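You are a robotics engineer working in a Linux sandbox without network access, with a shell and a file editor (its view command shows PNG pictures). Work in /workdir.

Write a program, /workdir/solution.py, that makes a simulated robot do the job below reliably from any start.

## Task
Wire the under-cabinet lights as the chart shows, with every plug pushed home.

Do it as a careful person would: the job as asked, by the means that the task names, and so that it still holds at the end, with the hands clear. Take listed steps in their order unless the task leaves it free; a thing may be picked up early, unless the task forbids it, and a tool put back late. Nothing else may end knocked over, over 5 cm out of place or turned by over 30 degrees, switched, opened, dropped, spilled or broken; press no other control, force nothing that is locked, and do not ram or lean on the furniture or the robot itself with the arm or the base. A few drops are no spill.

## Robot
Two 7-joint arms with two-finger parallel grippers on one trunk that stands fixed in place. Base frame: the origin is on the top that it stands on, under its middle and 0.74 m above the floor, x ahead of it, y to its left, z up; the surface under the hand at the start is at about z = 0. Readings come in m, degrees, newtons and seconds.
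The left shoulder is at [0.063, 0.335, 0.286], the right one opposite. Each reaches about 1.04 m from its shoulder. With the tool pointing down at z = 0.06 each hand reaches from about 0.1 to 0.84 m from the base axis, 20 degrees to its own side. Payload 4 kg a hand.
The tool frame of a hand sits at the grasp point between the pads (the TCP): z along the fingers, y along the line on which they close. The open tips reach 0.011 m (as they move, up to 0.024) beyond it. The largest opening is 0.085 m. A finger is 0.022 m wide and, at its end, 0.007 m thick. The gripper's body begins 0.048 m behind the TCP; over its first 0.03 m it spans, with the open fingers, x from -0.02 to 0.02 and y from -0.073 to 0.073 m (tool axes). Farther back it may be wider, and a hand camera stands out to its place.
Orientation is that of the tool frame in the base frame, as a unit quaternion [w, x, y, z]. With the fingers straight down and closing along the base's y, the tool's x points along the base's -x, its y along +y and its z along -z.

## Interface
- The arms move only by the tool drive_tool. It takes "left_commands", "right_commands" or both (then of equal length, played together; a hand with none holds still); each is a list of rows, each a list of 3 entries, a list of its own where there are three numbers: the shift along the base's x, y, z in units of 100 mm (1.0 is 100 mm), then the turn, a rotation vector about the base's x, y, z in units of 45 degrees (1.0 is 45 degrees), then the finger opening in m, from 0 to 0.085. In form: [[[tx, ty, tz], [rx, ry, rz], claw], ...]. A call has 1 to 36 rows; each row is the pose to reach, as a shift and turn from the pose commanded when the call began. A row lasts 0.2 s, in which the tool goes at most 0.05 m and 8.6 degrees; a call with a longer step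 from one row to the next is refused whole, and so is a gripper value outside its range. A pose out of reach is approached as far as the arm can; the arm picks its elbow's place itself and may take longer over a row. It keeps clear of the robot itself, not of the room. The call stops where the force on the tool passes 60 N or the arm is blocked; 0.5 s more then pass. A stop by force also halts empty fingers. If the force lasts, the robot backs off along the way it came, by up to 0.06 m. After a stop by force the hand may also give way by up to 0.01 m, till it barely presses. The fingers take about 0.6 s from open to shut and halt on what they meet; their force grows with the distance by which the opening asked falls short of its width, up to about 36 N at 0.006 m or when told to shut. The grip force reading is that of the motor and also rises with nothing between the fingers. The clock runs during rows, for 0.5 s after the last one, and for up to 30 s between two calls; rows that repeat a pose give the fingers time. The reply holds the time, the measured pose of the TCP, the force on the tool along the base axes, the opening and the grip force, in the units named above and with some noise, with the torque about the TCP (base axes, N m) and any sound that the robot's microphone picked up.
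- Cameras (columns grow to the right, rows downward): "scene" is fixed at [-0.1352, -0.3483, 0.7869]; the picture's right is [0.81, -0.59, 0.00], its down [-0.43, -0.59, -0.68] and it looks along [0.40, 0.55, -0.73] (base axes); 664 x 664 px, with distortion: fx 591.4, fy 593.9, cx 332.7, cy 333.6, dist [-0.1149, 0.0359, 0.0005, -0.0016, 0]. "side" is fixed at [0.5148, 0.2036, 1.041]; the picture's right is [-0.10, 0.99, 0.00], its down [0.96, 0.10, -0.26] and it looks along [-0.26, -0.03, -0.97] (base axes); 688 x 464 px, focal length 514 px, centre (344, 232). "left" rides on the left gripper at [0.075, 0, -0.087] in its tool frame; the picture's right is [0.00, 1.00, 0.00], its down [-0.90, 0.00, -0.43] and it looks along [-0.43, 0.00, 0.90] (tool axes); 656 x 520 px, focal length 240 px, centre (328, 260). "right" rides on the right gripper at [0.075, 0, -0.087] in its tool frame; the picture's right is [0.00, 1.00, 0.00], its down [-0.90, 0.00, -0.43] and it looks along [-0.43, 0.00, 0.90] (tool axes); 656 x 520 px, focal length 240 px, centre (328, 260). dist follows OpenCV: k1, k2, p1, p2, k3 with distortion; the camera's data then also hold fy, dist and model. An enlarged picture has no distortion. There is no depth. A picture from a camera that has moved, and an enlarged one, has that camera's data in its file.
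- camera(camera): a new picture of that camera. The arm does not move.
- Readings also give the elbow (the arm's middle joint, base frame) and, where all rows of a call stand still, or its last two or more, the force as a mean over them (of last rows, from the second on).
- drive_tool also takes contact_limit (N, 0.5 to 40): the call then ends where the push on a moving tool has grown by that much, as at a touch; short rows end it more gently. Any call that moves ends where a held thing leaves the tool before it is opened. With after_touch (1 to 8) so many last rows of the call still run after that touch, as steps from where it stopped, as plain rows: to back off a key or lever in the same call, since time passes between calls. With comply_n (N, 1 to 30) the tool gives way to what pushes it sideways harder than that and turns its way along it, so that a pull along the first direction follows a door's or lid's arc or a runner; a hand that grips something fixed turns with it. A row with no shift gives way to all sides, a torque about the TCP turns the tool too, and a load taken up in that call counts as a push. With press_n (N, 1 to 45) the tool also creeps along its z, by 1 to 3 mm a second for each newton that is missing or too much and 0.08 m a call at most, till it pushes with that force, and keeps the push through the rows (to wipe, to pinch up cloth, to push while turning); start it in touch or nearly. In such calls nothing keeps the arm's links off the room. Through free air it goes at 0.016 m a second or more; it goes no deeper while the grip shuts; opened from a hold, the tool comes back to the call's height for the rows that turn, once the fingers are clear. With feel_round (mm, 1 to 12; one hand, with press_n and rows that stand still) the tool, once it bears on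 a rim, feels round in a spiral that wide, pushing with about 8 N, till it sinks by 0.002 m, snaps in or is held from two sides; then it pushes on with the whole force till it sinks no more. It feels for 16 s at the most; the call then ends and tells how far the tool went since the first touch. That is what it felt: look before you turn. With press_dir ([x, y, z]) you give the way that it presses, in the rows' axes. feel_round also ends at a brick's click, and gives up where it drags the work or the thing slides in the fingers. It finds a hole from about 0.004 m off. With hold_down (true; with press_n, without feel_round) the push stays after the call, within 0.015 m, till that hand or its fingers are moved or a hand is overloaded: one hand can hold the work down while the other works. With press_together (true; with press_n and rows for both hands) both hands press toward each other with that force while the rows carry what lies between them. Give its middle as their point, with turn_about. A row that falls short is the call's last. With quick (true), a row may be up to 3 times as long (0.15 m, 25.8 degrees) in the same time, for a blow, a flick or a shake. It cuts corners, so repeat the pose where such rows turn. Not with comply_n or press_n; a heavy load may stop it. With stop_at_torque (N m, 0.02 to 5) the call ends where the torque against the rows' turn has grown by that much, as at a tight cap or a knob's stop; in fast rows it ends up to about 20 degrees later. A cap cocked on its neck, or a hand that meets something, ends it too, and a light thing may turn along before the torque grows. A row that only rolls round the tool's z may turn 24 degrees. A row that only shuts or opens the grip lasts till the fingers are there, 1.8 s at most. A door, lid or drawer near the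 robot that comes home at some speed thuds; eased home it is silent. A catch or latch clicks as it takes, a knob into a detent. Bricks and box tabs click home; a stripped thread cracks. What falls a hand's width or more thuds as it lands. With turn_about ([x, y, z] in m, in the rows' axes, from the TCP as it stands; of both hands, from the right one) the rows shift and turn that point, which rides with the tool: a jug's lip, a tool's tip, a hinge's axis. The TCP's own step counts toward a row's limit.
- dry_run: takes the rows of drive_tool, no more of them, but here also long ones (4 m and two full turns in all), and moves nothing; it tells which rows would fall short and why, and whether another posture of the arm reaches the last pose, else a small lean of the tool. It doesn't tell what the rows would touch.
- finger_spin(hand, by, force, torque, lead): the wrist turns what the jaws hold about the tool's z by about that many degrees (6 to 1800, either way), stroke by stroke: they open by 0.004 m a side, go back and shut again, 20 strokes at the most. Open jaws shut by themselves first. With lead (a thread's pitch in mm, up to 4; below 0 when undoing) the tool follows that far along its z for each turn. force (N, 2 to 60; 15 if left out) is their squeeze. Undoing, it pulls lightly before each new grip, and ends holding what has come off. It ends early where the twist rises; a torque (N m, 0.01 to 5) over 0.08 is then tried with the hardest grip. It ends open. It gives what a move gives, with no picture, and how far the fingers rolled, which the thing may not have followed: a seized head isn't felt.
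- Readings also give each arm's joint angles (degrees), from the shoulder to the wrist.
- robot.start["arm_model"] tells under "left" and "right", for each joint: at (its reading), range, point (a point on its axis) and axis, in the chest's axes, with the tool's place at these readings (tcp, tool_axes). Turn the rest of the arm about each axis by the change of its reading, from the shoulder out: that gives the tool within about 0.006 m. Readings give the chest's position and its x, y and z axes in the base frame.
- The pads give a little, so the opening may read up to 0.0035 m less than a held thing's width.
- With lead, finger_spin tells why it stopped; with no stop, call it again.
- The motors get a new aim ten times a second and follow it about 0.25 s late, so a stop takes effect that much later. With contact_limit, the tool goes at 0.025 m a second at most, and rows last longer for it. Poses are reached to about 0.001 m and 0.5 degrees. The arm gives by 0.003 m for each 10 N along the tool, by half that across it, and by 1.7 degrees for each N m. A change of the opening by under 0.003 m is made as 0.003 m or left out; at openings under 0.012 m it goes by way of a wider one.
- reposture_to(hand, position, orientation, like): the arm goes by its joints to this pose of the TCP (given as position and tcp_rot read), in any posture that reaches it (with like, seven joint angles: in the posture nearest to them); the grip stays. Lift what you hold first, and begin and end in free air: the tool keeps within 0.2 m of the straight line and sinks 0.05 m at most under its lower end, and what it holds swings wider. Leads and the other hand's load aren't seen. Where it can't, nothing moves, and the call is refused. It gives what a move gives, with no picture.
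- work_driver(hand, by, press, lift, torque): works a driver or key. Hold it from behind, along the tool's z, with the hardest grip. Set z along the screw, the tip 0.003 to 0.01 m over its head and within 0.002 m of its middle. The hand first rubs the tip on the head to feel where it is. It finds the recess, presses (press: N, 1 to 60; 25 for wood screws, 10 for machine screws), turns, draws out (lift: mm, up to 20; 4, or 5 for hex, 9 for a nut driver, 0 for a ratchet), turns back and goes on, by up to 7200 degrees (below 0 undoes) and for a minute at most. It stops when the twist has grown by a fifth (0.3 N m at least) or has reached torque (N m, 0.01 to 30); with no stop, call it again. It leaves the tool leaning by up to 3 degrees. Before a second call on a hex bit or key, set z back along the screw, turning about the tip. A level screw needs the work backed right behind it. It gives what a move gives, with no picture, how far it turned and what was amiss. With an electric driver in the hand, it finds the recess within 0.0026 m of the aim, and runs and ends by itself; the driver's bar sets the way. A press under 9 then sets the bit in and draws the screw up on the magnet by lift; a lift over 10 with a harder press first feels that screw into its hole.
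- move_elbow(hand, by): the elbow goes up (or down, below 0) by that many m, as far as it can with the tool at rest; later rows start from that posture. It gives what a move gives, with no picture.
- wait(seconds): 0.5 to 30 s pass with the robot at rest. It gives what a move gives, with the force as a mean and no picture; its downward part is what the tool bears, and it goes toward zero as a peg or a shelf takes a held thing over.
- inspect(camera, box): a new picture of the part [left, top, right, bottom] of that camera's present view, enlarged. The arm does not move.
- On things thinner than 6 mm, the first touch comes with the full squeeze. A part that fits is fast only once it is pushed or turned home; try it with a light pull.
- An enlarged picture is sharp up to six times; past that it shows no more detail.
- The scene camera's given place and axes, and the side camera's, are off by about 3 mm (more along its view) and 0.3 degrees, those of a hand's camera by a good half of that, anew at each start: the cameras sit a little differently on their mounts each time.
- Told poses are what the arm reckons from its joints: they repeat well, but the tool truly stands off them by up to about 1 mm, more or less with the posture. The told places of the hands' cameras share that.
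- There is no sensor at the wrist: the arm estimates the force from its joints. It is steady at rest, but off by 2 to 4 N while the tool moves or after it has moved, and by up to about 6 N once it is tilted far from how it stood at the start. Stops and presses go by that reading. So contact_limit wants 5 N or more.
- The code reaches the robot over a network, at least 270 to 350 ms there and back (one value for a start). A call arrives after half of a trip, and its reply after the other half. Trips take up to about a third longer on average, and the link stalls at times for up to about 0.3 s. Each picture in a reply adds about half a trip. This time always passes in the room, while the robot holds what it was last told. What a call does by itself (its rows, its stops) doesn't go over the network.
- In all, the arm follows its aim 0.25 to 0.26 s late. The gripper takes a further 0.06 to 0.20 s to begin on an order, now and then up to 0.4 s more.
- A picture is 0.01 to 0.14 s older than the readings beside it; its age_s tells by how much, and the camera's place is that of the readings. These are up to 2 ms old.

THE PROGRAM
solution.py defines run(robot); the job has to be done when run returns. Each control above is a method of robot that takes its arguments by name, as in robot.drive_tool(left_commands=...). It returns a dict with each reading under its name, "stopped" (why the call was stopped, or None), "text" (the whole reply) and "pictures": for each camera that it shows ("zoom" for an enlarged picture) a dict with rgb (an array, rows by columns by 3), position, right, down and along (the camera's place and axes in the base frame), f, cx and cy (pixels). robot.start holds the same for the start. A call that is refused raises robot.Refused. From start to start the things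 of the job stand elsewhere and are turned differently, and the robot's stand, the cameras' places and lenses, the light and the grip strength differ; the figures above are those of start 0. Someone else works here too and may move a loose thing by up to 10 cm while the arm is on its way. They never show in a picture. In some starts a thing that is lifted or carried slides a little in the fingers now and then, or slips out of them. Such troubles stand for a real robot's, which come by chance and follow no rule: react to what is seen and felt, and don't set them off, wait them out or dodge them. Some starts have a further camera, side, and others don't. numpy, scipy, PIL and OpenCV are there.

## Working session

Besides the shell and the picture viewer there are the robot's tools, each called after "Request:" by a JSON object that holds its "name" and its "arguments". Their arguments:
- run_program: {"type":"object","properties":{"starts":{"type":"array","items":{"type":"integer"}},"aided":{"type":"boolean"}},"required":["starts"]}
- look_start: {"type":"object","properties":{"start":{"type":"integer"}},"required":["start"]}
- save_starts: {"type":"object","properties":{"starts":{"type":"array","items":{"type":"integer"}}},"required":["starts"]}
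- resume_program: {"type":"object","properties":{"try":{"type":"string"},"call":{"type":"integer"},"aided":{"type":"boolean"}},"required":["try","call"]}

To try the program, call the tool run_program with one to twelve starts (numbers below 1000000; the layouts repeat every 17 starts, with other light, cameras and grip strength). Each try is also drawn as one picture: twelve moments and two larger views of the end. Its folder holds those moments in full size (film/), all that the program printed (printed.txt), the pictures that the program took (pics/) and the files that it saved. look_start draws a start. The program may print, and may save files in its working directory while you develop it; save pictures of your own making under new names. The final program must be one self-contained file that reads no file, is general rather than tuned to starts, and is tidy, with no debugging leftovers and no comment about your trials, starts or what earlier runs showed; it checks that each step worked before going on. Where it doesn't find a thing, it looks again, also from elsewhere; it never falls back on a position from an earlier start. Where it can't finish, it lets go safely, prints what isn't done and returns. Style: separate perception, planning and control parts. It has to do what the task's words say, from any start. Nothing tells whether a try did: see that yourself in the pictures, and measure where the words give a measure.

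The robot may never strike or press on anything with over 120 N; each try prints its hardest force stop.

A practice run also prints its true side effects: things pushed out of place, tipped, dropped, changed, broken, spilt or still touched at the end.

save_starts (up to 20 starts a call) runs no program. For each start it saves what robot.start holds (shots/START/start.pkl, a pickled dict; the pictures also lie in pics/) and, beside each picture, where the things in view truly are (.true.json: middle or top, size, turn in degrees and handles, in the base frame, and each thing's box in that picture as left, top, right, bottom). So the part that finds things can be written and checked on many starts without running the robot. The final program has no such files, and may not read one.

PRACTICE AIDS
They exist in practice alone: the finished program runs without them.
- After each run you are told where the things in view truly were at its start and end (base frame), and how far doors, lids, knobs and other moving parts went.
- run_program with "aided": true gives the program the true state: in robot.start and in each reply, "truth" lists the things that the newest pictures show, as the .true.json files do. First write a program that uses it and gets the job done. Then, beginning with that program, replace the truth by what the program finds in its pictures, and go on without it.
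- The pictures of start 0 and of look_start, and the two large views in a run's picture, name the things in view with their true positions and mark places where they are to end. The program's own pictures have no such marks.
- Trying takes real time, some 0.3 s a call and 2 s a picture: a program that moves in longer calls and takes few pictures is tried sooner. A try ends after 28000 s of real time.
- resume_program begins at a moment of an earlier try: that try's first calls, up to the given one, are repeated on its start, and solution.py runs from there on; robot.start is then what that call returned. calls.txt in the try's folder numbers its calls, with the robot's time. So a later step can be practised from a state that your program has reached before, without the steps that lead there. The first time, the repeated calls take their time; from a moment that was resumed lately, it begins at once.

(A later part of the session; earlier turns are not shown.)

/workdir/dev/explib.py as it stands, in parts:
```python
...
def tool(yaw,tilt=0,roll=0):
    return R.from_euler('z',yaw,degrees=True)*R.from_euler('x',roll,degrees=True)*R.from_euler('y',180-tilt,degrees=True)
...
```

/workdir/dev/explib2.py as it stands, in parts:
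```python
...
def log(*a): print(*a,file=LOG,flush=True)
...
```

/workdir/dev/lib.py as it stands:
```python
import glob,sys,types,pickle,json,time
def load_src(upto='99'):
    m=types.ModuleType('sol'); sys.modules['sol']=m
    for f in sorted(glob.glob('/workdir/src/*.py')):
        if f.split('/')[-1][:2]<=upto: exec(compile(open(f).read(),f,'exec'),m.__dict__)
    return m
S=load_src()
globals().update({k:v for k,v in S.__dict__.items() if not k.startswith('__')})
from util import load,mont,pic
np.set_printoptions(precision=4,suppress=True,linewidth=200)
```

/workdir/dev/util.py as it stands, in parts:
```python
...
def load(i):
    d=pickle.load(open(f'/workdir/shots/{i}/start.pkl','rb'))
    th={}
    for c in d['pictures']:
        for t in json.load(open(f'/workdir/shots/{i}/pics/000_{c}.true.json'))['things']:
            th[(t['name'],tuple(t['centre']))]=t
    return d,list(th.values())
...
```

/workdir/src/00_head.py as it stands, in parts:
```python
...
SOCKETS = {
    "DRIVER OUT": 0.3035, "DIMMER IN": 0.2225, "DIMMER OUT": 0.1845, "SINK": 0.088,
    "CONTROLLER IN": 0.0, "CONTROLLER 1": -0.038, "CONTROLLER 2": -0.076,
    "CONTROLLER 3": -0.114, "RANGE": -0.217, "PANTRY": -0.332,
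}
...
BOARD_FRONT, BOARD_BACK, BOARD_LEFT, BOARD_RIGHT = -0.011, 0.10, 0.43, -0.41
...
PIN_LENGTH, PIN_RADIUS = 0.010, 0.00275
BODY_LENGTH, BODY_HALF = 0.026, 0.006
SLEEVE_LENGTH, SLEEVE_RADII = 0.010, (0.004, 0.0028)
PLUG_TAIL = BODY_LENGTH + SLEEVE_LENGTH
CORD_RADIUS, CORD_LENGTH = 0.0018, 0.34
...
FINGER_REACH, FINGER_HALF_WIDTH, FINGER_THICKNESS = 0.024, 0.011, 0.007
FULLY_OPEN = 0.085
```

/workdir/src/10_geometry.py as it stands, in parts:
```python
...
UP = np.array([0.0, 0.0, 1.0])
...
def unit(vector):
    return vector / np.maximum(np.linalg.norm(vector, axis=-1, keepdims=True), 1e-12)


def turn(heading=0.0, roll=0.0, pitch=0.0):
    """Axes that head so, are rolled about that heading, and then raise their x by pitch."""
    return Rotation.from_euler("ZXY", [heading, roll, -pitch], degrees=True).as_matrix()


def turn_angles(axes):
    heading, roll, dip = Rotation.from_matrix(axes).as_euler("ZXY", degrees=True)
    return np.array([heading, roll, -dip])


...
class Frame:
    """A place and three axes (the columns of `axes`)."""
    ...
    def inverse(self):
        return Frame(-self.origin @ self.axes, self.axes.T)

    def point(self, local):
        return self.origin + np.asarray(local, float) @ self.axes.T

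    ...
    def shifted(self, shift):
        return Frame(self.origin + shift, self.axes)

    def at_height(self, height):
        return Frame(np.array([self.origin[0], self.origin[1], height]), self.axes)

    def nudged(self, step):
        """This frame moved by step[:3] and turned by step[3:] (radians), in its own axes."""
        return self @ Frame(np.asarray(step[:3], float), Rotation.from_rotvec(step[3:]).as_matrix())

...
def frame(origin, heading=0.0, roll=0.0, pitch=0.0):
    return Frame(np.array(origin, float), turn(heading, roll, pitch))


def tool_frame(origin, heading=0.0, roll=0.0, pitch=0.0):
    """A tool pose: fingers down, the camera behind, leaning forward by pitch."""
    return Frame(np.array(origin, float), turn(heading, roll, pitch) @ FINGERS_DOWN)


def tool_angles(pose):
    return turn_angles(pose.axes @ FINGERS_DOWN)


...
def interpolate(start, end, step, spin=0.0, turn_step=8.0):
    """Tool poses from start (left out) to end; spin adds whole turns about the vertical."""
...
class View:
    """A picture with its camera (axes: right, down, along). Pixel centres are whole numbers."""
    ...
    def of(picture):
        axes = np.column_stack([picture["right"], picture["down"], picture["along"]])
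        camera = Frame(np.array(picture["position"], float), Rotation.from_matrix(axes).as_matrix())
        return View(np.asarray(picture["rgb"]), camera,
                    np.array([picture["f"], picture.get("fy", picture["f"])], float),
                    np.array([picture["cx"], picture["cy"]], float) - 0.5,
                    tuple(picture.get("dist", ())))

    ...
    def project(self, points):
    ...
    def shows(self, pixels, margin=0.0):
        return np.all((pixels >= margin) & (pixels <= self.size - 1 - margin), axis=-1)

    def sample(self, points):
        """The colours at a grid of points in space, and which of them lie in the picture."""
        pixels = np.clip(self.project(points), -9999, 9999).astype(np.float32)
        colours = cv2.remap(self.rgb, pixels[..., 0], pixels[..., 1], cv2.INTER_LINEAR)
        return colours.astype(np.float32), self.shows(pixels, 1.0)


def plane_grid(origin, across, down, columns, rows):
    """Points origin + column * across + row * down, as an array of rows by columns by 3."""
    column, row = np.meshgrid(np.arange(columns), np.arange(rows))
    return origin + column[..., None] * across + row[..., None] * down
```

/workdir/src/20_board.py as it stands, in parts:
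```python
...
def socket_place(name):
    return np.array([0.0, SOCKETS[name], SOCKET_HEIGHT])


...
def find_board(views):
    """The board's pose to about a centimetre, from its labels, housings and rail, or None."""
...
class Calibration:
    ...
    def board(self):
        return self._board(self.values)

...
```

```bash
cd /workdir/src; cat > 30_plug.py <<'E'
# =============================================================================
# Perception: the exact pose of one plug
# =============================================================================

def box_corners(xs, ys, zs):
    return np.array(list(itertools.product(xs, ys, zs)))


def rings(*sections):
    angles = np.linspace(0, 2 * np.pi, 24, endpoint=False)
    return np.array([[x, r * np.cos(a), r * np.sin(a)] for x, r in sections for a in angles])


PLUG_PARTS = {
    "body": box_corners((-BODY_LENGTH, 0.0), (-BODY_HALF, BODY_HALF), (-BODY_HALF, BODY_HALF)),
    "sleeve": rings((-BODY_LENGTH, SLEEVE_RADII[0]), (-PLUG_TAIL, SLEEVE_RADII[1])),
    "pin": rings((0.0, PIN_RADIUS), (0.0065, PIN_RADIUS), (0.008, 0.0023), (0.0093, 0.0014), (PIN_LENGTH, 0.0002)),
}


def depth_inside(hull, pixels):
    """How far pixels lie within a convex outline (below zero outside it)."""
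    sides = unit(np.roll(hull, -1, axis=0) - hull)
    inward = np.column_stack([-sides[:, 1], sides[:, 0]])
    return np.min(pixels @ inward.T - np.sum(hull * inward, axis=1), axis=1)


def hull_order(pixels):
    return cv2.convexHull(pixels.astype(np.float32), returnPoints=False).ravel()


def plug_outline(view, pose, hidden_by=(), parts=PLUG_PARTS):
    """Points (plug axes) on a plug's outline, their outward normals, and which are the pin's."""
    scale = view.focal[0] / view.camera.local(pose.origin)[2]
    hulls, samples = {}, {}
    for name in parts:
        corners = PLUG_PARTS[name]
        pixels = view.project(pose.point(corners))
        order = hull_order(pixels)
        hulls[name] = pixels[order]
        ring = np.append(order, order[0])
        sides = np.diff(pixels[ring], axis=0)
        run = np.append(0, np.cumsum(np.linalg.norm(sides, axis=1)))
        at = np.arange(0.5, run[-1], 0.0006 * scale)
        side = np.searchsorted(run, at) - 1
        share = ((at - run[side]) / (run[side + 1] - run[side]))[:, None]
        points = corners[ring[side]] * (1 - share) + corners[ring[side + 1]] * share
        samples[name] = points, unit(sides[side])[:, ::-1] * [1, -1]
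    blockers = [pixels[hull_order(pixels)] for pixels in map(view.project, hidden_by)]
    kept = []
    for name, (points, normals) in samples.items():
        pixels = view.project(pose.point(points))
        free = view.shows(pixels, 2.0)
        for hull in [hull for other, hull in hulls.items() if other != name] + blockers:
            free &= depth_inside(hull, pixels) < -0.0004 * scale
        if name == "sleeve":
            free &= (points[:, 0] > -PLUG_TAIL + 0.0003) | (np.abs(points[:, 1]) > CORD_RADIUS)
        kept.append((points[free], normals[free], np.full(free.sum(), name == "pin")))
    return [np.concatenate(column) for column in zip(*kept)]


class EdgeImage:
    """Tells how strongly a picture changes from plug to background across an outline."""

    def __init__(self, view, colour, blur):
        self.view = view
        shades = np.log(cv2.GaussianBlur(view.rgb.astype(np.float32), (0, 0), blur) + 40)
        self.sign = 1.0 if colour == "black" else -1.0
        self.channel = 2 if colour == "black" else 0
        self.slopes = [cv2.Sobel(shades, cv2.CV_32F, dx, 1 - dx, scale=np.hypot(blur, 1.0) / 8) for dx in (1, 0)]

    def strength(self, pixels, normals, on_pin):
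        """Pixels come as rows, one row for each outline point."""
        x, y = np.moveaxis(np.clip(pixels, -99, 9999).astype(np.float32), -1, 0)
        slope_x, slope_y = (cv2.remap(slope, x, y, cv2.INTER_LINEAR) for slope in self.slopes)
        across = slope_x * normals[:, None, :1] + slope_y * normals[:, None, 1:]
        along = slope_y * normals[:, None, :1] - slope_x * normals[:, None, 1:]
        painted = self.sign * across[..., self.channel] - 0.5 * np.abs(along[..., self.channel])
        metal = np.abs(across).max(axis=-1) - 0.5 * np.abs(along).max(axis=-1)
        return np.maximum(np.where(on_pin[:, None], metal, painted), 0)


@dataclass
class PlugFit:
    pose: Frame
    body_match: float
    end_match: float


def fit_plug(view, colour, guess, expected, spread, hidden_by=(), parts=PLUG_PARTS, searches=(0.004, 0.002, 0.001, 0.0005)):
    """Fits the plug's outline to the picture's edges, starting from guess.

    `spread` is how far the pose may be from `expected` (metres and radians, plug axes).
    """
    scale = view.focal[0] / view.camera.local(guess.origin)[2]
    edges = EdgeImage(view, colour, blur=max(0.7, 0.00012 * scale))
    tolerance = max(0.6, 0.00015 * scale)
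    middle = Frame(np.array([-BODY_LENGTH / 2, 0.0, 0.0]), np.eye(3))
    anchor, to_front = expected @ middle, middle.inverse()
    offset = anchor.inverse() @ guess @ middle
    values = np.concatenate([offset.origin, Rotation.from_matrix(offset.axes).as_rotvec()]) / spread

    def pose_of(values):
        return anchor.nudged(values * spread) @ to_front

    for search in searches:
        points, normals, on_pin = plug_outline(view, pose_of(values), hidden_by, parts)
        if len(points) < 12:
            return PlugFit(guess, 0.0, 0.0)
        pixels = view.project(pose_of(values).point(points))
        steps = np.linspace(-1, 1, 81) * max(search * scale, 2.5)
        strength = edges.strength(pixels[:, None] + normals[:, None] * steps[:, None], normals, on_pin)
        peaks = (strength == ndimage.maximum_filter1d(strength, 5, axis=1)) & (np.abs(steps) < steps[-1])
        favoured = np.minimum(strength, 0.1 + 0.2 * strength) * peaks * (1 - 0.6 * (steps / steps[-1]) ** 2)
        best = favoured.argmax(axis=1)
        found = (strength * peaks)[np.arange(len(best)), best] > np.where(on_pin, 0.015, 0.03)
        targets = np.sum(pixels * normals, axis=1) + steps[best]

        def misses(values):
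            return np.sum(view.project(pose_of(values).point(points)) * normals, axis=1) - targets

        def residuals(values):
            miss = misses(values)[found] / tolerance
            soft = max(1.0, 0.25 * steps[-1] / tolerance)
            return np.concatenate([0.5 * miss / np.sqrt(1 + (miss / soft) ** 2), values])

        values = least_squares(residuals, values, max_nfev=15).x
    matched = found & (np.abs(misses(values)) < 2.5 * tolerance)
    on_body = (points[:, 0] >= -BODY_LENGTH - 1e-6) & ~on_pin
    return PlugFit(pose_of(values), matched[on_body].sum() / max(on_body.sum(), 1),
                   matched[~on_body].sum() / max((~on_body).sum(), 1))


def fit_lying_plug(view, colour, guess):
    """The pose of a plug on the table, where it may rest on a cord."""
    spread = np.array([0.01, 0.01, 0.0015, 0.05, 0.06, 0.3])
    return fit_plug(view, colour, guess, guess, spread, searches=(0.004, 0.003, 0.002, 0.001, 0.0005))


def finger_blocks(tool, width):
    """The corners of both fingertips, with a margin."""
    xs, zs = (-FINGER_HALF_WIDTH - 0.0003, FINGER_HALF_WIDTH + 0.0003), (-0.03, FINGER_REACH + 0.0003)
    return [tool.point(box_corners(xs, (side * (width / 2 - 0.0003), side * 0.03), zs)) for side in (-1, 1)]


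def fit_held_plug(view, colour, tool, expected):
    """The pose of the plug between the fingers, where it may have slid or swivelled."""
    hidden_by = finger_blocks(tool, 2 * BODY_HALF)
    spread = np.array([0.004, 0.0007, 0.003, 0.01, 0.15, 0.01])
    return fit_plug(view, colour, expected, expected, spread, hidden_by, searches=(0.003, 0.002, 0.001, 0.0005))


E
cat > 40_leads.py <<'E'
# =============================================================================
# Perception: the leads on the table
# =============================================================================

@dataclass(eq=False)
class Plug:
    colour: str
    pose: Frame
    socket: str = None
    mate: "Plug" = None
    cord: np.ndarray = None
    doubts: dict = field(default_factory=dict)

    @property
    def middle(self):
        return self.pose.point([-BODY_LENGTH / 2, 0.0, 0.0])

    @property
    def tail(self):
        return self.pose.point([-PLUG_TAIL, 0.0, 0.0])


class TableMap:
    """The table before the board as seen from one place: how white and how black each cell is."""
    CELL, HEIGHT = 0.001, 0.004

    def __init__(self, views, board, pillars, window=((-0.42, -0.62), (BOARD_FRONT - 0.002, 0.62))):
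        self.views, self.board = views, board
        self.low = np.array(window[0])
        columns, rows = np.ceil((np.array(window[1]) - self.low) / self.CELL / 2).astype(int) * 2
        self.grid = plane_grid(board.point([*self.low, self.HEIGHT]), board.axes[:, 0] * self.CELL,
                               board.axes[:, 1] * self.CELL, columns, rows)
        self.seen = np.zeros((rows, columns), bool)
        self.layers = {colour: np.zeros((rows, columns), np.float32) for colour in ("white", "black")}
        for view in views:
            self._paint(view, pillars)

    def _paint(self, view, pillars):
        colours, seen = view.sample(self.grid)
        local = view.camera.local(self.grid)
        seen &= local[..., 1] < FINGERS_IN_VIEW * local[..., 2]
        seen &= self.board.local(self.grid)[..., 0] < BOARD_FRONT - 0.002
        sight = self.grid[..., :2] - view.camera.origin[:2]
        for centre, radius in pillars:
            offset = centre - view.camera.origin[:2]
            share = np.clip(sight @ offset / np.maximum(np.sum(sight ** 2, axis=-1), 1e-9), 0, 1)
            seen &= np.linalg.norm(sight * share[..., None] - offset, axis=-1) > radius
        if seen.sum() < 100:
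            return
        table = np.median(colours[seen], axis=0)
        shade = colours / table
        tint = (shade[..., 0] - shade[..., 2]) / (shade[..., 0] + shade[..., 2] + 0.1)
        neutral = max((table[2] - table[0]) / (table[2] + table[0]), 0.1)
        whiteness = np.clip((shade[..., 0] - 1.08) / 0.4, 0, 1) * np.clip(2.5 * tint / neutral - 0.3, 0, 1)
        self.layers["white"][seen] = whiteness[seen]
        self.layers["black"][seen] = np.clip((0.75 - shade[..., 2]) / 0.35, 0, 1)[seen]
        self.seen |= seen

    def cells(self, points):
        """Where points in space show in the map (column, row), parallax included."""
        eye = self.views[0].camera.origin
        flat = eye + (points - eye) * (self.HEIGHT - eye[2]) / (points[..., 2:] - eye[2])
        return (self.board.local(flat)[..., :2] - self.low) / self.CELL

    def points(self, cells, height):
        """The points at that height which show in these cells."""
        eye = self.views[0].camera.origin
        cells = np.asarray(cells, float)
        flat = self.board.point(np.concatenate([self.low + cells * self.CELL,
                                                np.full_like(cells[..., :1], self.HEIGHT)], axis=-1))
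        return eye + (flat - eye) * (height - eye[2]) / (self.HEIGHT - eye[2])

    def read(self, layer, cells, outside=0.0):
        return ndimage.map_coordinates(layer, np.moveaxis(cells, -1, 0)[::-1], order=1, cval=outside)

    def view_of(self, point):
        """The picture that has this point farthest from its borders."""
        return max(self.views, key=lambda view: np.min(view.size / 2 - np.abs(view.project(point) - view.size / 2)))


def plug_patterns(cell):
    """For each heading: a pattern that answers to a whole plug, and one that covers its body."""
    half = int(0.032 / cell)
    row, column = np.mgrid[-2 * half - 0.5:2 * half + 1, -2 * half - 0.5:2 * half + 1] * cell / 2
    zones = [((-0.012, 0.012), (0.0, 0.005), 1.0), ((-0.012, 0.012), (0.011, 0.015), -0.4),
             ((-0.028, -0.014), (0.0, 0.0025), 0.3), ((-0.027, -0.019), (0.007, 0.011), -0.2),
             ((0.026, 0.031), (0.0, 0.004), -0.2), ((0.018, 0.023), (0.005, 0.009), -0.2)]
    for heading in np.arange(0.0, 360.0, 10.0):
        cos, sin = np.cos(np.radians(heading)), np.sin(np.radians(heading))
        x, y = column * cos + row * sin, np.abs(row * cos - column * sin)
        masks = [((x > xs[0]) & (x < xs[1]) & (y >= ys[0]) & (y < ys[1])).astype(np.float32) for xs, ys, _ in zones]
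        masks = [cv2.resize(mask, None, fx=0.5, fy=0.5, interpolation=cv2.INTER_AREA) for mask in masks]
        yield heading, sum(mask * (zone[2] / mask.sum()) for mask, zone in zip(masks, zones)), masks[0] / masks[0].sum()


def find_loose_plugs(table, colour, seated=()):
    """All plugs of that colour that lie in the map."""
    layer = cv2.resize(table.layers[colour], None, fx=0.5, fy=0.5, interpolation=cv2.INTER_AREA)
    score, headings = np.zeros_like(layer), np.zeros_like(layer)
    for heading, whole, body in plug_patterns(2 * table.CELL):
        answer = cv2.filter2D(layer, -1, whole, borderType=cv2.BORDER_CONSTANT)
        answer *= cv2.filter2D(layer, -1, body, borderType=cv2.BORDER_CONSTANT) > 0.65
        headings[answer > score] = heading
        score = np.maximum(score, answer)
    rows, columns = np.nonzero((score == ndimage.maximum_filter(score, 5)) & (score > 0.55))
    fits = []
    for index in np.argsort(-score[rows, columns])[:16]:
        row, column = rows[index], columns[index]
        middle = table.points(2 * np.array([column, row]) + 0.5, BODY_HALF)
        guesses = [frame(middle, table.board.heading + headings[row, column] + flip) @ frame([BODY_LENGTH / 2, 0, 0])
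                   for flip in (0, 180)]
        fits.append(max((fit_lying_plug(table.view_of(middle), colour, guess) for guess in guesses),
                        key=lambda fit: fit.body_match + fit.end_match))
    plugs = []
    for fit in sorted(fits, key=lambda fit: -fit.body_match - fit.end_match):
        plug = Plug(colour, fit.pose)
        apart = all(np.linalg.norm(table.cells(plug.middle) - table.cells(other.middle)) * table.CELL > 0.0105
                    for other in [*plugs, *seated])
        if apart and fit.body_match > 0.5 and fit.end_match > 0.25:
            plugs.append(plug)
    return plugs


class CordTracer:
    """Follows a cord from a plug through the map, keeping all smooth ways open at crossings."""
    STEP, BEAM = 4.0, 500
    BENDS = np.radians([0, 4, -4, 8, -8, 13, -13, 19, -19, 27, -27, 36, -36])

    def __init__(self, table, colour):
        self.table = table
        own = table.layers[colour]
        other = table.layers["white" if colour == "black" else "black"]
        likeness = np.clip(cv2.GaussianBlur(own, (0, 0), 1.0) / 0.85, 0, 1)
        covered = cv2.dilate(other, np.ones((3, 3), np.uint8))
        self.toll = np.where(table.seen, 4.0 * (1 - likeness) ** 2 * (1 - 0.85 * covered), 0.5).astype(np.float32)

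    def _exit(self, plug):
        tail, front = self.table.cells(plug.tail), self.table.cells(plug.middle)
        return tail, np.arctan2(*(tail - front)[::-1])

    def trace(self, plug, others):
        """For each other plug that the cord may end at: (cost, the cord's points)."""
        tail, angle = self._exit(plug)
        places = tail + np.linspace(-2, 2, 5)[:, None] * [-np.sin(angle), np.cos(angle)]
        angles, bends, costs = np.full(5, angle), np.zeros(5), np.zeros(5)
        history, endings = [(places, np.arange(5))], {}
        exits = [self._exit(other) for other in others]
        for count in range(1, int((CORD_LENGTH + 0.05) / self.table.CELL / self.STEP)):
            parents = np.repeat(np.arange(len(places)), len(self.BENDS))
            new_bends = np.tile(self.BENDS, len(places))
            angles = angles[parents] + new_bends
            strides = self.STEP * np.column_stack([np.cos(angles), np.sin(angles)])
            places = places[parents] + strides
            tolls = self.table.read(self.toll, np.stack([places, places - strides / 2]), 0.5).mean(axis=0)
            costs = costs[parents] + tolls + (new_bends / 0.3) ** 2 + ((new_bends - bends[parents]) / 0.3) ** 2
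            order = np.argsort(costs)
            keys = np.round(np.column_stack([places / 1.5, angles % (2 * np.pi) / 0.14])[order]) @ [1e7, 1e3, 1]
            keep = order[np.sort(np.unique(keys, return_index=True)[1])[:self.BEAM]]
            places, angles, bends, costs = places[keep], angles[keep], new_bends[keep], costs[keep]
            history.append((places, parents[keep]))
            misfit = ((count * self.STEP * self.table.CELL - CORD_LENGTH) / 0.008) ** 2
            for other, (end, end_angle) in zip(others, exits):
                totals = (costs + min(misfit, 8 + 0.1 * misfit) + np.sum((places - end) ** 2, axis=1) / 4
                          + 10 * (1 + np.cos(angles - end_angle)))
                if totals.min() < endings.get(other, (150.0,))[0]:
                    endings[other] = (totals.min(), count, totals.argmin())
        endings[None] = (costs.min(), len(history) - 1, costs.argmin())
        return {other: (cost, self._walk_back(history, count, index)) for other, (cost, count, index) in endings.items()}

    def _walk_back(self, history, count, index):
        cells = []
        for places, parents in history[count::-1]:
            cells.append(places[index])
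            index = parents[index]
        return self.table.points(np.array(cells[::-1]), CORD_RADIUS)


E
cat > 60_plan.py <<'E'
# =============================================================================
# Planning
# =============================================================================

TRANSIT_HEIGHT = 0.10
CARRY_RISE = 0.03
LOOK_RISE = 0.05
STAND_OFF = 0.06
SURVEY_HEIGHT, SURVEY_DEPTH = 0.30, -0.135


class ArmModel:
    """An arm as shoulder, elbow and wrist, for judging how well it can follow a path."""

    def __init__(self, model, chest):
        points = np.array(model["point"])
        self.foot = chest.point(points[0])[:2]
        self.shoulder = chest.point(points[1])
        self.upper = np.linalg.norm(points[3] - points[1])
        self.fore = np.linalg.norm(points[5] - points[3])
        self.hand = np.linalg.norm(np.array(model["tcp"]) - points[5])
        self.twist_sign = np.sign(np.dot(model["axis"][6], model["tool_axes"][2]))
        self.board = None
        self.avoid = None

    def wrist(self, pose):
        return pose.origin - self.hand * pose.axes[:, 2]

    def strain(self, poses, twist_now=None):
        """Zero for an easy path, growing toward the joints' ends, infinite beyond them.

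        Without twist_now the wrist may be wound either way before the path begins.
        """
        axes = np.array([pose.axes for pose in poses])
        along, across = axes[:, :, 2], axes[:, :, 1]
        wrists = np.array([pose.origin for pose in poses]) - self.hand * along
        reach = np.linalg.norm(wrists - self.shoulder, axis=1)
        slack = self.upper + self.fore - reach
        if slack.min() < 0.006 or reach.min() < 0.255:
            return np.inf
        line = unit(wrists - self.shoulder)
        run = ((self.upper ** 2 + reach ** 2 - self.fore ** 2) / (2 * reach))[:, None]
        rise = unit(UP - line * line[:, 2:]) * np.sqrt(self.upper ** 2 - run ** 2)
        forearm = unit(line * (reach[:, None] - run) - rise)
        hinge = np.cross(along, forearm)
        bend = np.degrees(np.arccos(np.clip(np.sum(forearm * along, axis=1), -1, 1)))
        outward = np.sum(hinge * unit(np.cross(line, UP)), axis=1) < -0.05
        twist = np.degrees(np.unwrap(np.arctan2(np.sum(np.cross(hinge, across) * along, axis=1),
                                                np.sum(hinge * across, axis=1))))
        anchor = (twist.max() + twist.min()) / 2 if twist_now is None else twist[0] - twist_now
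        twist -= 360 * np.round(anchor / 360)
        # Near the end of its twist the arm swings its elbow aside, which must not go past the board.
        swing = np.radians(np.sign(twist) * np.clip(np.abs(twist) - 140, 0, 80))[:, None]
        elbows = self.shoulder + line * run + rise * np.cos(swing) + np.cross(rise, line) * np.sin(swing)
        if self.board is not None:
            if self.board.local(elbows)[:, 0].max() > max(0.2, self.board.local(self.shoulder)[0] + 0.035):
                return np.inf
        if bend.max() > 113 or bend.min() < 6 or outward.any() or np.abs(twist).max() > 220:
            return np.inf
        excess = [(0.035 - slack.min()) / 0.02, (0.30 - reach.min()) / 0.03, (25 - bend.min()) / 10,
                  (bend.max() - 103) / 8, (np.abs(twist).max() - 140) / 40]
        if self.avoid is not None:
            excess.append((0.32 - np.linalg.norm(wrists[:, :2] - self.avoid[:2], axis=1).min()) / 0.04)
        return float(np.sum(np.maximum(excess, 0) ** 2))

    def sweep(self, start, end, spin=0.0, step=0.04):
        """Poses from start to end that keep the wrist over a straight line."""
        path = interpolate(start, end, step, spin)
        first, last = self.wrist(start), self.wrist(end)
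        for share, pose in zip(np.arange(1, len(path) + 1) / len(path), path):
            pose.origin[:2] += (first + share * (last - first) - self.wrist(pose))[:2]
        return path

    def route(self, start, end, spin=0.0):
        """Up to a free height, across, and down to the end."""
        above_start = start.at_height(max(start.origin[2], TRANSIT_HEIGHT))
        above_end = end.at_height(max(end.origin[2], TRANSIT_HEIGHT))
        path = interpolate(start, above_start, 0.04) if start.origin[2] < TRANSIT_HEIGHT - 0.005 else []
        path += self.sweep(above_start, above_end, spin)
        return path + (interpolate(above_end, end, 0.03) if end.origin[2] < TRANSIT_HEIGHT else [])


def pinch_pose(point, heading, pitch, roll, clearance, opening):
    """The tool pose with the pads about a point, as deep as the table allows."""
    lean, tip = np.radians([pitch, roll])
    corner = FINGER_HALF_WIDTH * abs(np.sin(lean)) + (opening / 2 + FINGER_THICKNESS) * abs(np.sin(tip))
    depth = min((point[2] - clearance - corner) / (np.cos(lean) * np.cos(tip)), 0.0045)
    pose = tool_frame(point, heading, roll, pitch)
    return pose.shifted(pose.axes[:, 2] * (depth - FINGER_REACH))


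def plug_grasp(plug, pitch, roll, clearance=0.002):
    """The tool pose that takes a plug by its body, with the fingers clear of its front."""
    lean = np.radians(pitch)
    back = 0.0040 + FINGER_HALF_WIDTH / np.cos(lean) + 0.012 * max(-np.tan(lean), 0.0)
    heading, _, own_pitch = turn_angles(plug.axes)
    return pinch_pose(plug.point([-back, 0, 0]), heading, pitch + own_pitch, roll, clearance, PLUG_OPENING)


def hold_of(grasp, plug):
    """The plug's pose in the tool's axes once the pads have centred and squared it."""
    hold = grasp.inverse() @ plug
    along = unit(hold.axes[:, 0] * [1, 0, 1])
    across = np.array([0.0, 1.0, 0.0])
    return Frame(hold.origin * [1, 0, 1], np.column_stack([along, across, np.cross(along, across)]))


def seat_pose(board, socket, roll=0.0):
    return board @ frame(socket_place(socket), 0.0, roll)


def before_seat(seat, hold, distance):
    """The tool pose that holds the plug's body this far before the socket."""
    return seat @ frame([-distance, 0, 0]) @ hold.inverse()


def carry_path(arm, grasp, stand_off, step=0.03):
    height = max(grasp.origin[2], stand_off.origin[2]) + CARRY_RISE
    lifted, arrived = grasp.at_height(height), stand_off.at_height(height)
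    return (interpolate(grasp, lifted, step) + arm.sweep(lifted, arrived, step=step)
            + interpolate(arrived, stand_off, step))


@dataclass
class Transfer:
    """How one hand takes a plug (pitch, roll) and offers it to a socket (seat_roll)."""
    cost: float
    side: str
    pitch: float
    roll: float
    seat_roll: float

    def path(self, arm, plug, board, socket):
        grasp = plug_grasp(plug, self.pitch, self.roll)
        seat, hold = seat_pose(board, socket, self.seat_roll), hold_of(grasp, plug)
        return [grasp.shifted(UP * LOOK_RISE), grasp,
                *carry_path(arm, grasp, before_seat(seat, hold, STAND_OFF), 0.08), before_seat(seat, hold, -0.004)]


def plan_transfers(arms, plug, board, socket):
    """All ways to take that plug pose to the socket, the easiest first."""
    crowded = any(0 < abs(y - SOCKETS[socket]) < 0.06 for y in SOCKETS.values())
    seat_rolls = (0, 10, -10, 20, -20) + (() if crowded else (28, -28, 34, -34, 39, -39))
    transfers = []
    for (side, arm), pitch in itertools.product(arms.items(), (0, 8, -8, 15, -15, 22, 30)):
        grasps = {roll: plug_grasp(plug, pitch, roll) for roll in (0, 8, -8)}
        roll = min(grasps, key=lambda roll: arm.strain([grasps[roll]]) + (roll / 5) ** 2)
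        if np.isinf(arm.strain([grasps[roll]])):
            continue
        hold = hold_of(grasps[roll], plug)

        def seating_cost(seat_roll):
            seat = seat_pose(board, socket, seat_roll)
            return arm.strain([before_seat(seat, hold, gap) for gap in (STAND_OFF, -0.004)]) + (seat_roll / 25) ** 2

        transfer = Transfer(0.0, side, pitch, roll, min(seat_rolls, key=seating_cost))
        transfer.cost = (arm.strain(transfer.path(arm, plug, board, socket)) + (pitch / 14) ** 2
                         + (roll / 5) ** 2 + (transfer.seat_roll / 25) ** 2)
        if np.isfinite(transfer.cost):
            transfers.append(transfer)
    return sorted(transfers, key=lambda transfer: transfer.cost)


def park_pose(arm, board):
    """A pose high up and out to the arm's own side, or as far round as the board allows."""
    limit = max(0.1, board.local(arm.shoulder)[0] - 0.03)
    for azimuth in np.sign(arm.shoulder[1]) * np.arange(55.0, -60.0, -5.0):
        place = (arm.shoulder + 0.27 * turn(azimuth)[:, 0]) * [1, 1, 0] + 0.34 * UP
        if board.local(place)[0] <= limit:
            break
    return place, azimuth


def survey_poses(arms, board, y):
    """(cost, side, pose) for looking down on the leads at that place along the board."""
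    options = []
    for (side, arm), offset, roll in itertools.product(arms.items(), np.arange(-0.4, 0.41, 0.04), (0, 22, -22)):
        if roll * offset <= 0:
            pose = board @ tool_frame([SURVEY_DEPTH, y + offset, SURVEY_HEIGHT], 0.0, roll)
            options.append((arm.strain([pose]) + (offset / 0.08) ** 2 + (roll / 22) ** 2, side, pose))
    return sorted((option for option in options if np.isfinite(option[0])), key=lambda option: option[0])


def calibration_poses(arm, board):
    """Poses from which the hand's camera sees the same sockets from different sides."""
    def poses_for(name):
        return [frame(board.point(socket_place(name)), board.heading + swing) @ tool_frame([-back, 0.0, height])
                for swing, back, height in ((-30, 0.035, 0.05), (0, 0.02, 0.13), (0, 0.055, 0.04), (30, 0.035, 0.05))]

    def cost(name):
        company = sum(abs(y - SOCKETS[name]) < 0.045 for y in SOCKETS.values())
        return arm.strain(poses_for(name)) - company

    name = min(SOCKETS, key=cost)
    return name, poses_for(name)


E
python3 - <<'E'
import re
s=open('/workdir/src/00_head.py').read()
s=s.replace('FULLY_OPEN = 0.085\n','FULLY_OPEN, PLUG_OPENING = 0.085, 0.019\nFINGERS_IN_VIEW = 0.14  # slope in a hand camera\'s picture below which the open fingers begin\n')
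open('/workdir/src/00_head.py','w').write(s)
E
cd ../dev; cat > t_plan.py <<'E'
from lib import *
def arms_of(d,board):
    chest=Frame(np.array(d['chest position']),np.array(d['chest axes']).T)
    arms={h:ArmModel(d['arm_model'][h],chest) for h in('left','right')}
    for h,o in (('left','right'),('right','left')):
        arms[h].board=board; arms[h].avoid=park_pose(arms[o],board)[0]
    return arms
def true_pose(t):
    return frame(t['centre'],t['yaw']+90)@frame([0.008,0,0])
if __name__=='__main__':
  order=['DRIVER OUT','DIMMER IN','DIMMER OUT','CONTROLLER IN','SINK','CONTROLLER 3','CONTROLLER 1','RANGE','CONTROLLER 2','PANTRY']
  for i in range(17):
    d,th=load(i); board=find_board([View.of(p) for p in d['pictures'].values()]); arms=arms_of(d,board)
    plugs=sorted([t for t in th if 'plug' in t['name']],key=lambda t:(t['name'],-board.local(t['centre'])[1]))
    t0=time.time(); out=[]
    for t,s in zip(plugs,order):
        T=plan_transfers(arms,true_pose(t),board,s)
        out.append('--' if not T else f'{T[0].side[0]}{T[0].cost:.1f}/{T[0].pitch},{T[0].roll},{T[0].seat_roll}')
    print(i,' '.join(out),round(time.time()-t0,1))
    if i in(0,8,9):
        print('   ',[(h,calibration_poses(a,board)[0],round(a.strain(calibration_poses(a,board)[1]),1),park_pose(a,board)) for h,a in arms.items()])
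        print('   ',[(o[1],round(o[0],1),o[2].origin.round(2),tool_angles(o[2]).round()) for o in [survey_poses(arms,board,y)[0] for y in (0.26,0.09,-0.09,-0.2,-0.35)]])
E
python3 t_plan.py
```

```text
0 l0.3/0,0,-10 l2.8/-8,0,10 r0.2/0,0,10 r0.0/0,0,0 r0.0/0,0,0 r0.0/0,0,0 r0.0/0,0,0 l0.0/0,0,0 l0.0/0,0,0 l0.0/0,0,0 0.4
    [('left', 'CONTROLLER 2', 0.6, (array([0.2176, 0.5558, 0.34  ]), np.float64(55.0))), ('right', 'CONTROLLER 1', 0.3, (array([ 0.2164, -0.5562,  0.34  ]), np.float64(-55.0)))]
    [('left', np.float64(0.5), array([0.29, 0.42, 0.3 ]), array([ 1.,  0., -0.])), ('right', np.float64(0.0), array([0.3 , 0.21, 0.3 ]), array([ 1.,  0., -0.])), ('left', np.float64(0.0), array([0.3 , 0.03, 0.3 ]), array([ 1.,  0., -0.])), ('left', np.float64(0.0), array([ 0.3 , -0.08,  0.3 ]), array([ 1.,  0., -0.])), ('left', np.float64(0.0), array([ 0.31, -0.23,  0.3 ]), array([ 1.,  0., -0.]))]
1 r0.0/0,0,0 r0.0/0,0,0 r0.0/0,0,0 r0.0/0,0,0 r0.0/0,0,0 l0.0/0,0,0 l0.0/0,0,0 l0.0/0,0,0 r1.3/-8,0,0 r2.6/-15,0,10 0.4
2 l1.8/-8,0,10 r0.4/-8,0,0 r0.0/0,0,0 r0.0/0,0,0 l0.0/0,0,0 l0.0/0,0,0 l0.0/0,0,0 l0.0/0,0,0 l0.6/-8,0,0 r1.2/-8,0,10 0.4
3 l3.1/-8,0,10 r0.8/-8,0,0 r0.0/0,0,0 r0.0/0,0,0 r0.0/0,0,0 l0.0/0,0,0 l0.0/0,0,0 l0.0/0,0,0 l0.4/-8,0,0 l1.8/-15,0,-20 0.4
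4 r0.4/-8,0,0 r0.0/0,0,0 r0.0/0,0,0 r0.0/0,0,0 r0.0/0,0,0 l0.0/0,0,0 l0.0/0,0,0 l0.0/0,0,0 r1.1/-8,0,0 r2.6/-15,0,10 0.4
5 l2.9/-8,0,10 r0.4/-8,0,0 r0.0/0,0,0 r0.0/0,0,0 r0.0/0,0,0 l0.0/0,0,0 l0.1/0,0,0 l0.0/0,0,0 r1.3/-8,0,0 r2.1/-8,0,10 0.4
6 r0.0/0,0,0 r0.0/0,0,0 r0.0/0,0,0 r0.0/0,0,0 l0.0/0,0,0 l0.0/0,0,0 l0.0/0,0,0 r0.8/-8,0,-10 r2.6/-8,0,-10 r0.7/-8,0,10 0.4
7 l1.3/-8,0,-10 l1.6/-8,0,10 r0.4/0,0,0 r0.0/0,0,0 r0.0/0,0,0 r0.0/0,0,0 l0.0/0,0,0 l0.0/0,0,0 l0.0/0,0,0 l0.3/-8,0,0 0.4
8 r0.1/0,0,0 r0.1/0,0,0 r0.0/0,0,0 r0.0/0,0,0 l0.0/0,0,0 l0.0/0,0,0 l0.0/0,0,0 r1.6/-8,0,-10 r2.8/-8,0,-10 r0.8/-8,0,10 0.4
    [('left', 'CONTROLLER 2', 0.2, (array([0.2169, 0.5561, 0.34  ]), np.float64(55.0))), ('right', 'CONTROLLER 1', 1.0, (array([ 0.2154, -0.5566,  0.34  ]), np.float64(-55.0)))]
    [('right', np.float64(0.0), array([0.3 , 0.18, 0.3 ]), array([-0.,  0., -0.])), ('left', np.float64(0.0), array([0.3 , 0.01, 0.3 ]), array([-0.,  0., -0.])), ('left', np.float64(0.0), array([ 0.3 , -0.17,  0.3 ]), array([-0.,  0., -0.])), ('left', np.float64(0.3), array([ 0.3 , -0.24,  0.3 ]), array([-0.,  0., -0.])), ('right', np.float64(0.2), array([ 0.3 , -0.43,  0.3 ]), array([-0.,  0., -0.]))]
9 l0.0/0,0,0 l0.0/0,0,0 l0.0/0,0,0 l0.0/0,0,0 l0.0/0,0,0 l0.2/0,0,-10 l0.0/0,0,0 r1.6/8,0,-28 -- -- 0.3
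    [('left', 'CONTROLLER 1', 0.0, (array([0.3257, 0.2883, 0.34  ]), np.float64(-10.0))), ('right', 'CONTROLLER 1', 0.7, (array([ 0.2115, -0.5556,  0.34  ]), np.float64(-55.0)))]
    [('left', np.float64(0.0), array([ 0.33, -0.06,  0.3 ]), array([90.,  0., -0.])), ('left', np.float64(0.0), array([ 0.5 , -0.06,  0.3 ]), array([90.,  0., -0.])), ('right', np.float64(1.0), array([ 0.6 , -0.06,  0.3 ]), array([90.,  0., -0.])), ('right', np.float64(1.3), array([ 0.75, -0.06,  0.3 ]), array([ 90., -22.,   0.])), ('right', np.float64(7.2), array([ 0.74, -0.06,  0.3 ]), array([ 90., -22.,   0.]))]
10 l0.0/0,0,0 l0.0/0,0,0 l0.0/0,0,0 l0.0/0,0,0 l0.0/0,0,0 l0.2/0,0,-10 r0.0/0,0,0 r1.6/8,0,-28 r6.4/22,-8,0 -- 0.4
11 l0.0/0,0,0 l0.0/0,0,0 l0.0/0,0,0 l0.0/0,0,0 l0.0/0,0,0 l0.2/0,0,-10 r0.0/0,0,0 r1.6/8,0,-28 -- -- 0.4
12 l2.4/-8,0,10 r0.4/-8,0,0 r0.0/0,0,0 r0.0/0,0,0 r0.0/0,0,0 l0.0/0,0,0 l0.0/0,0,0 l0.0/0,0,0 l0.4/0,0,0 l2.1/15,0,-10 0.4
13 l2.2/-8,0,-10 l0.8/-8,0,10 r0.0/0,0,0 r0.0/0,0,0 r0.0/0,0,0 l0.0/0,0,0 l0.0/0,0,0 l0.0/0,0,0 l0.1/0,0,0 r1.5/-8,0,-10 0.4
14 l0.8/-8,0,-10 l1.0/-8,0,-10 l0.8/-8,0,10 r0.0/0,0,0 r0.0/0,0,0 r0.0/0,0,0 l0.0/0,0,0 l0.0/0,0,0 l0.0/0,0,0 l0.0/0,0,0 0.4
15 l0.8/-8,0,-10 r0.5/0,0,10 r0.0/0,0,0 r0.0/0,0,0 r0.0/0,0,0 l0.0/0,0,0 r0.0/0,0,0 l0.1/0,0,0 l0.3/-8,0,0 r2.4/-8,0,-10 0.4
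16 l2.9/-8,0,10 r0.6/-8,0,0 r0.0/0,0,0 r0.0/0,0,0 l0.0/0,0,0 l0.0/0,0,0 l0.0/0,0,0 l0.5/0,0,0 r2.6/-8,0,0 r0.7/-8,0,10 0.4
```

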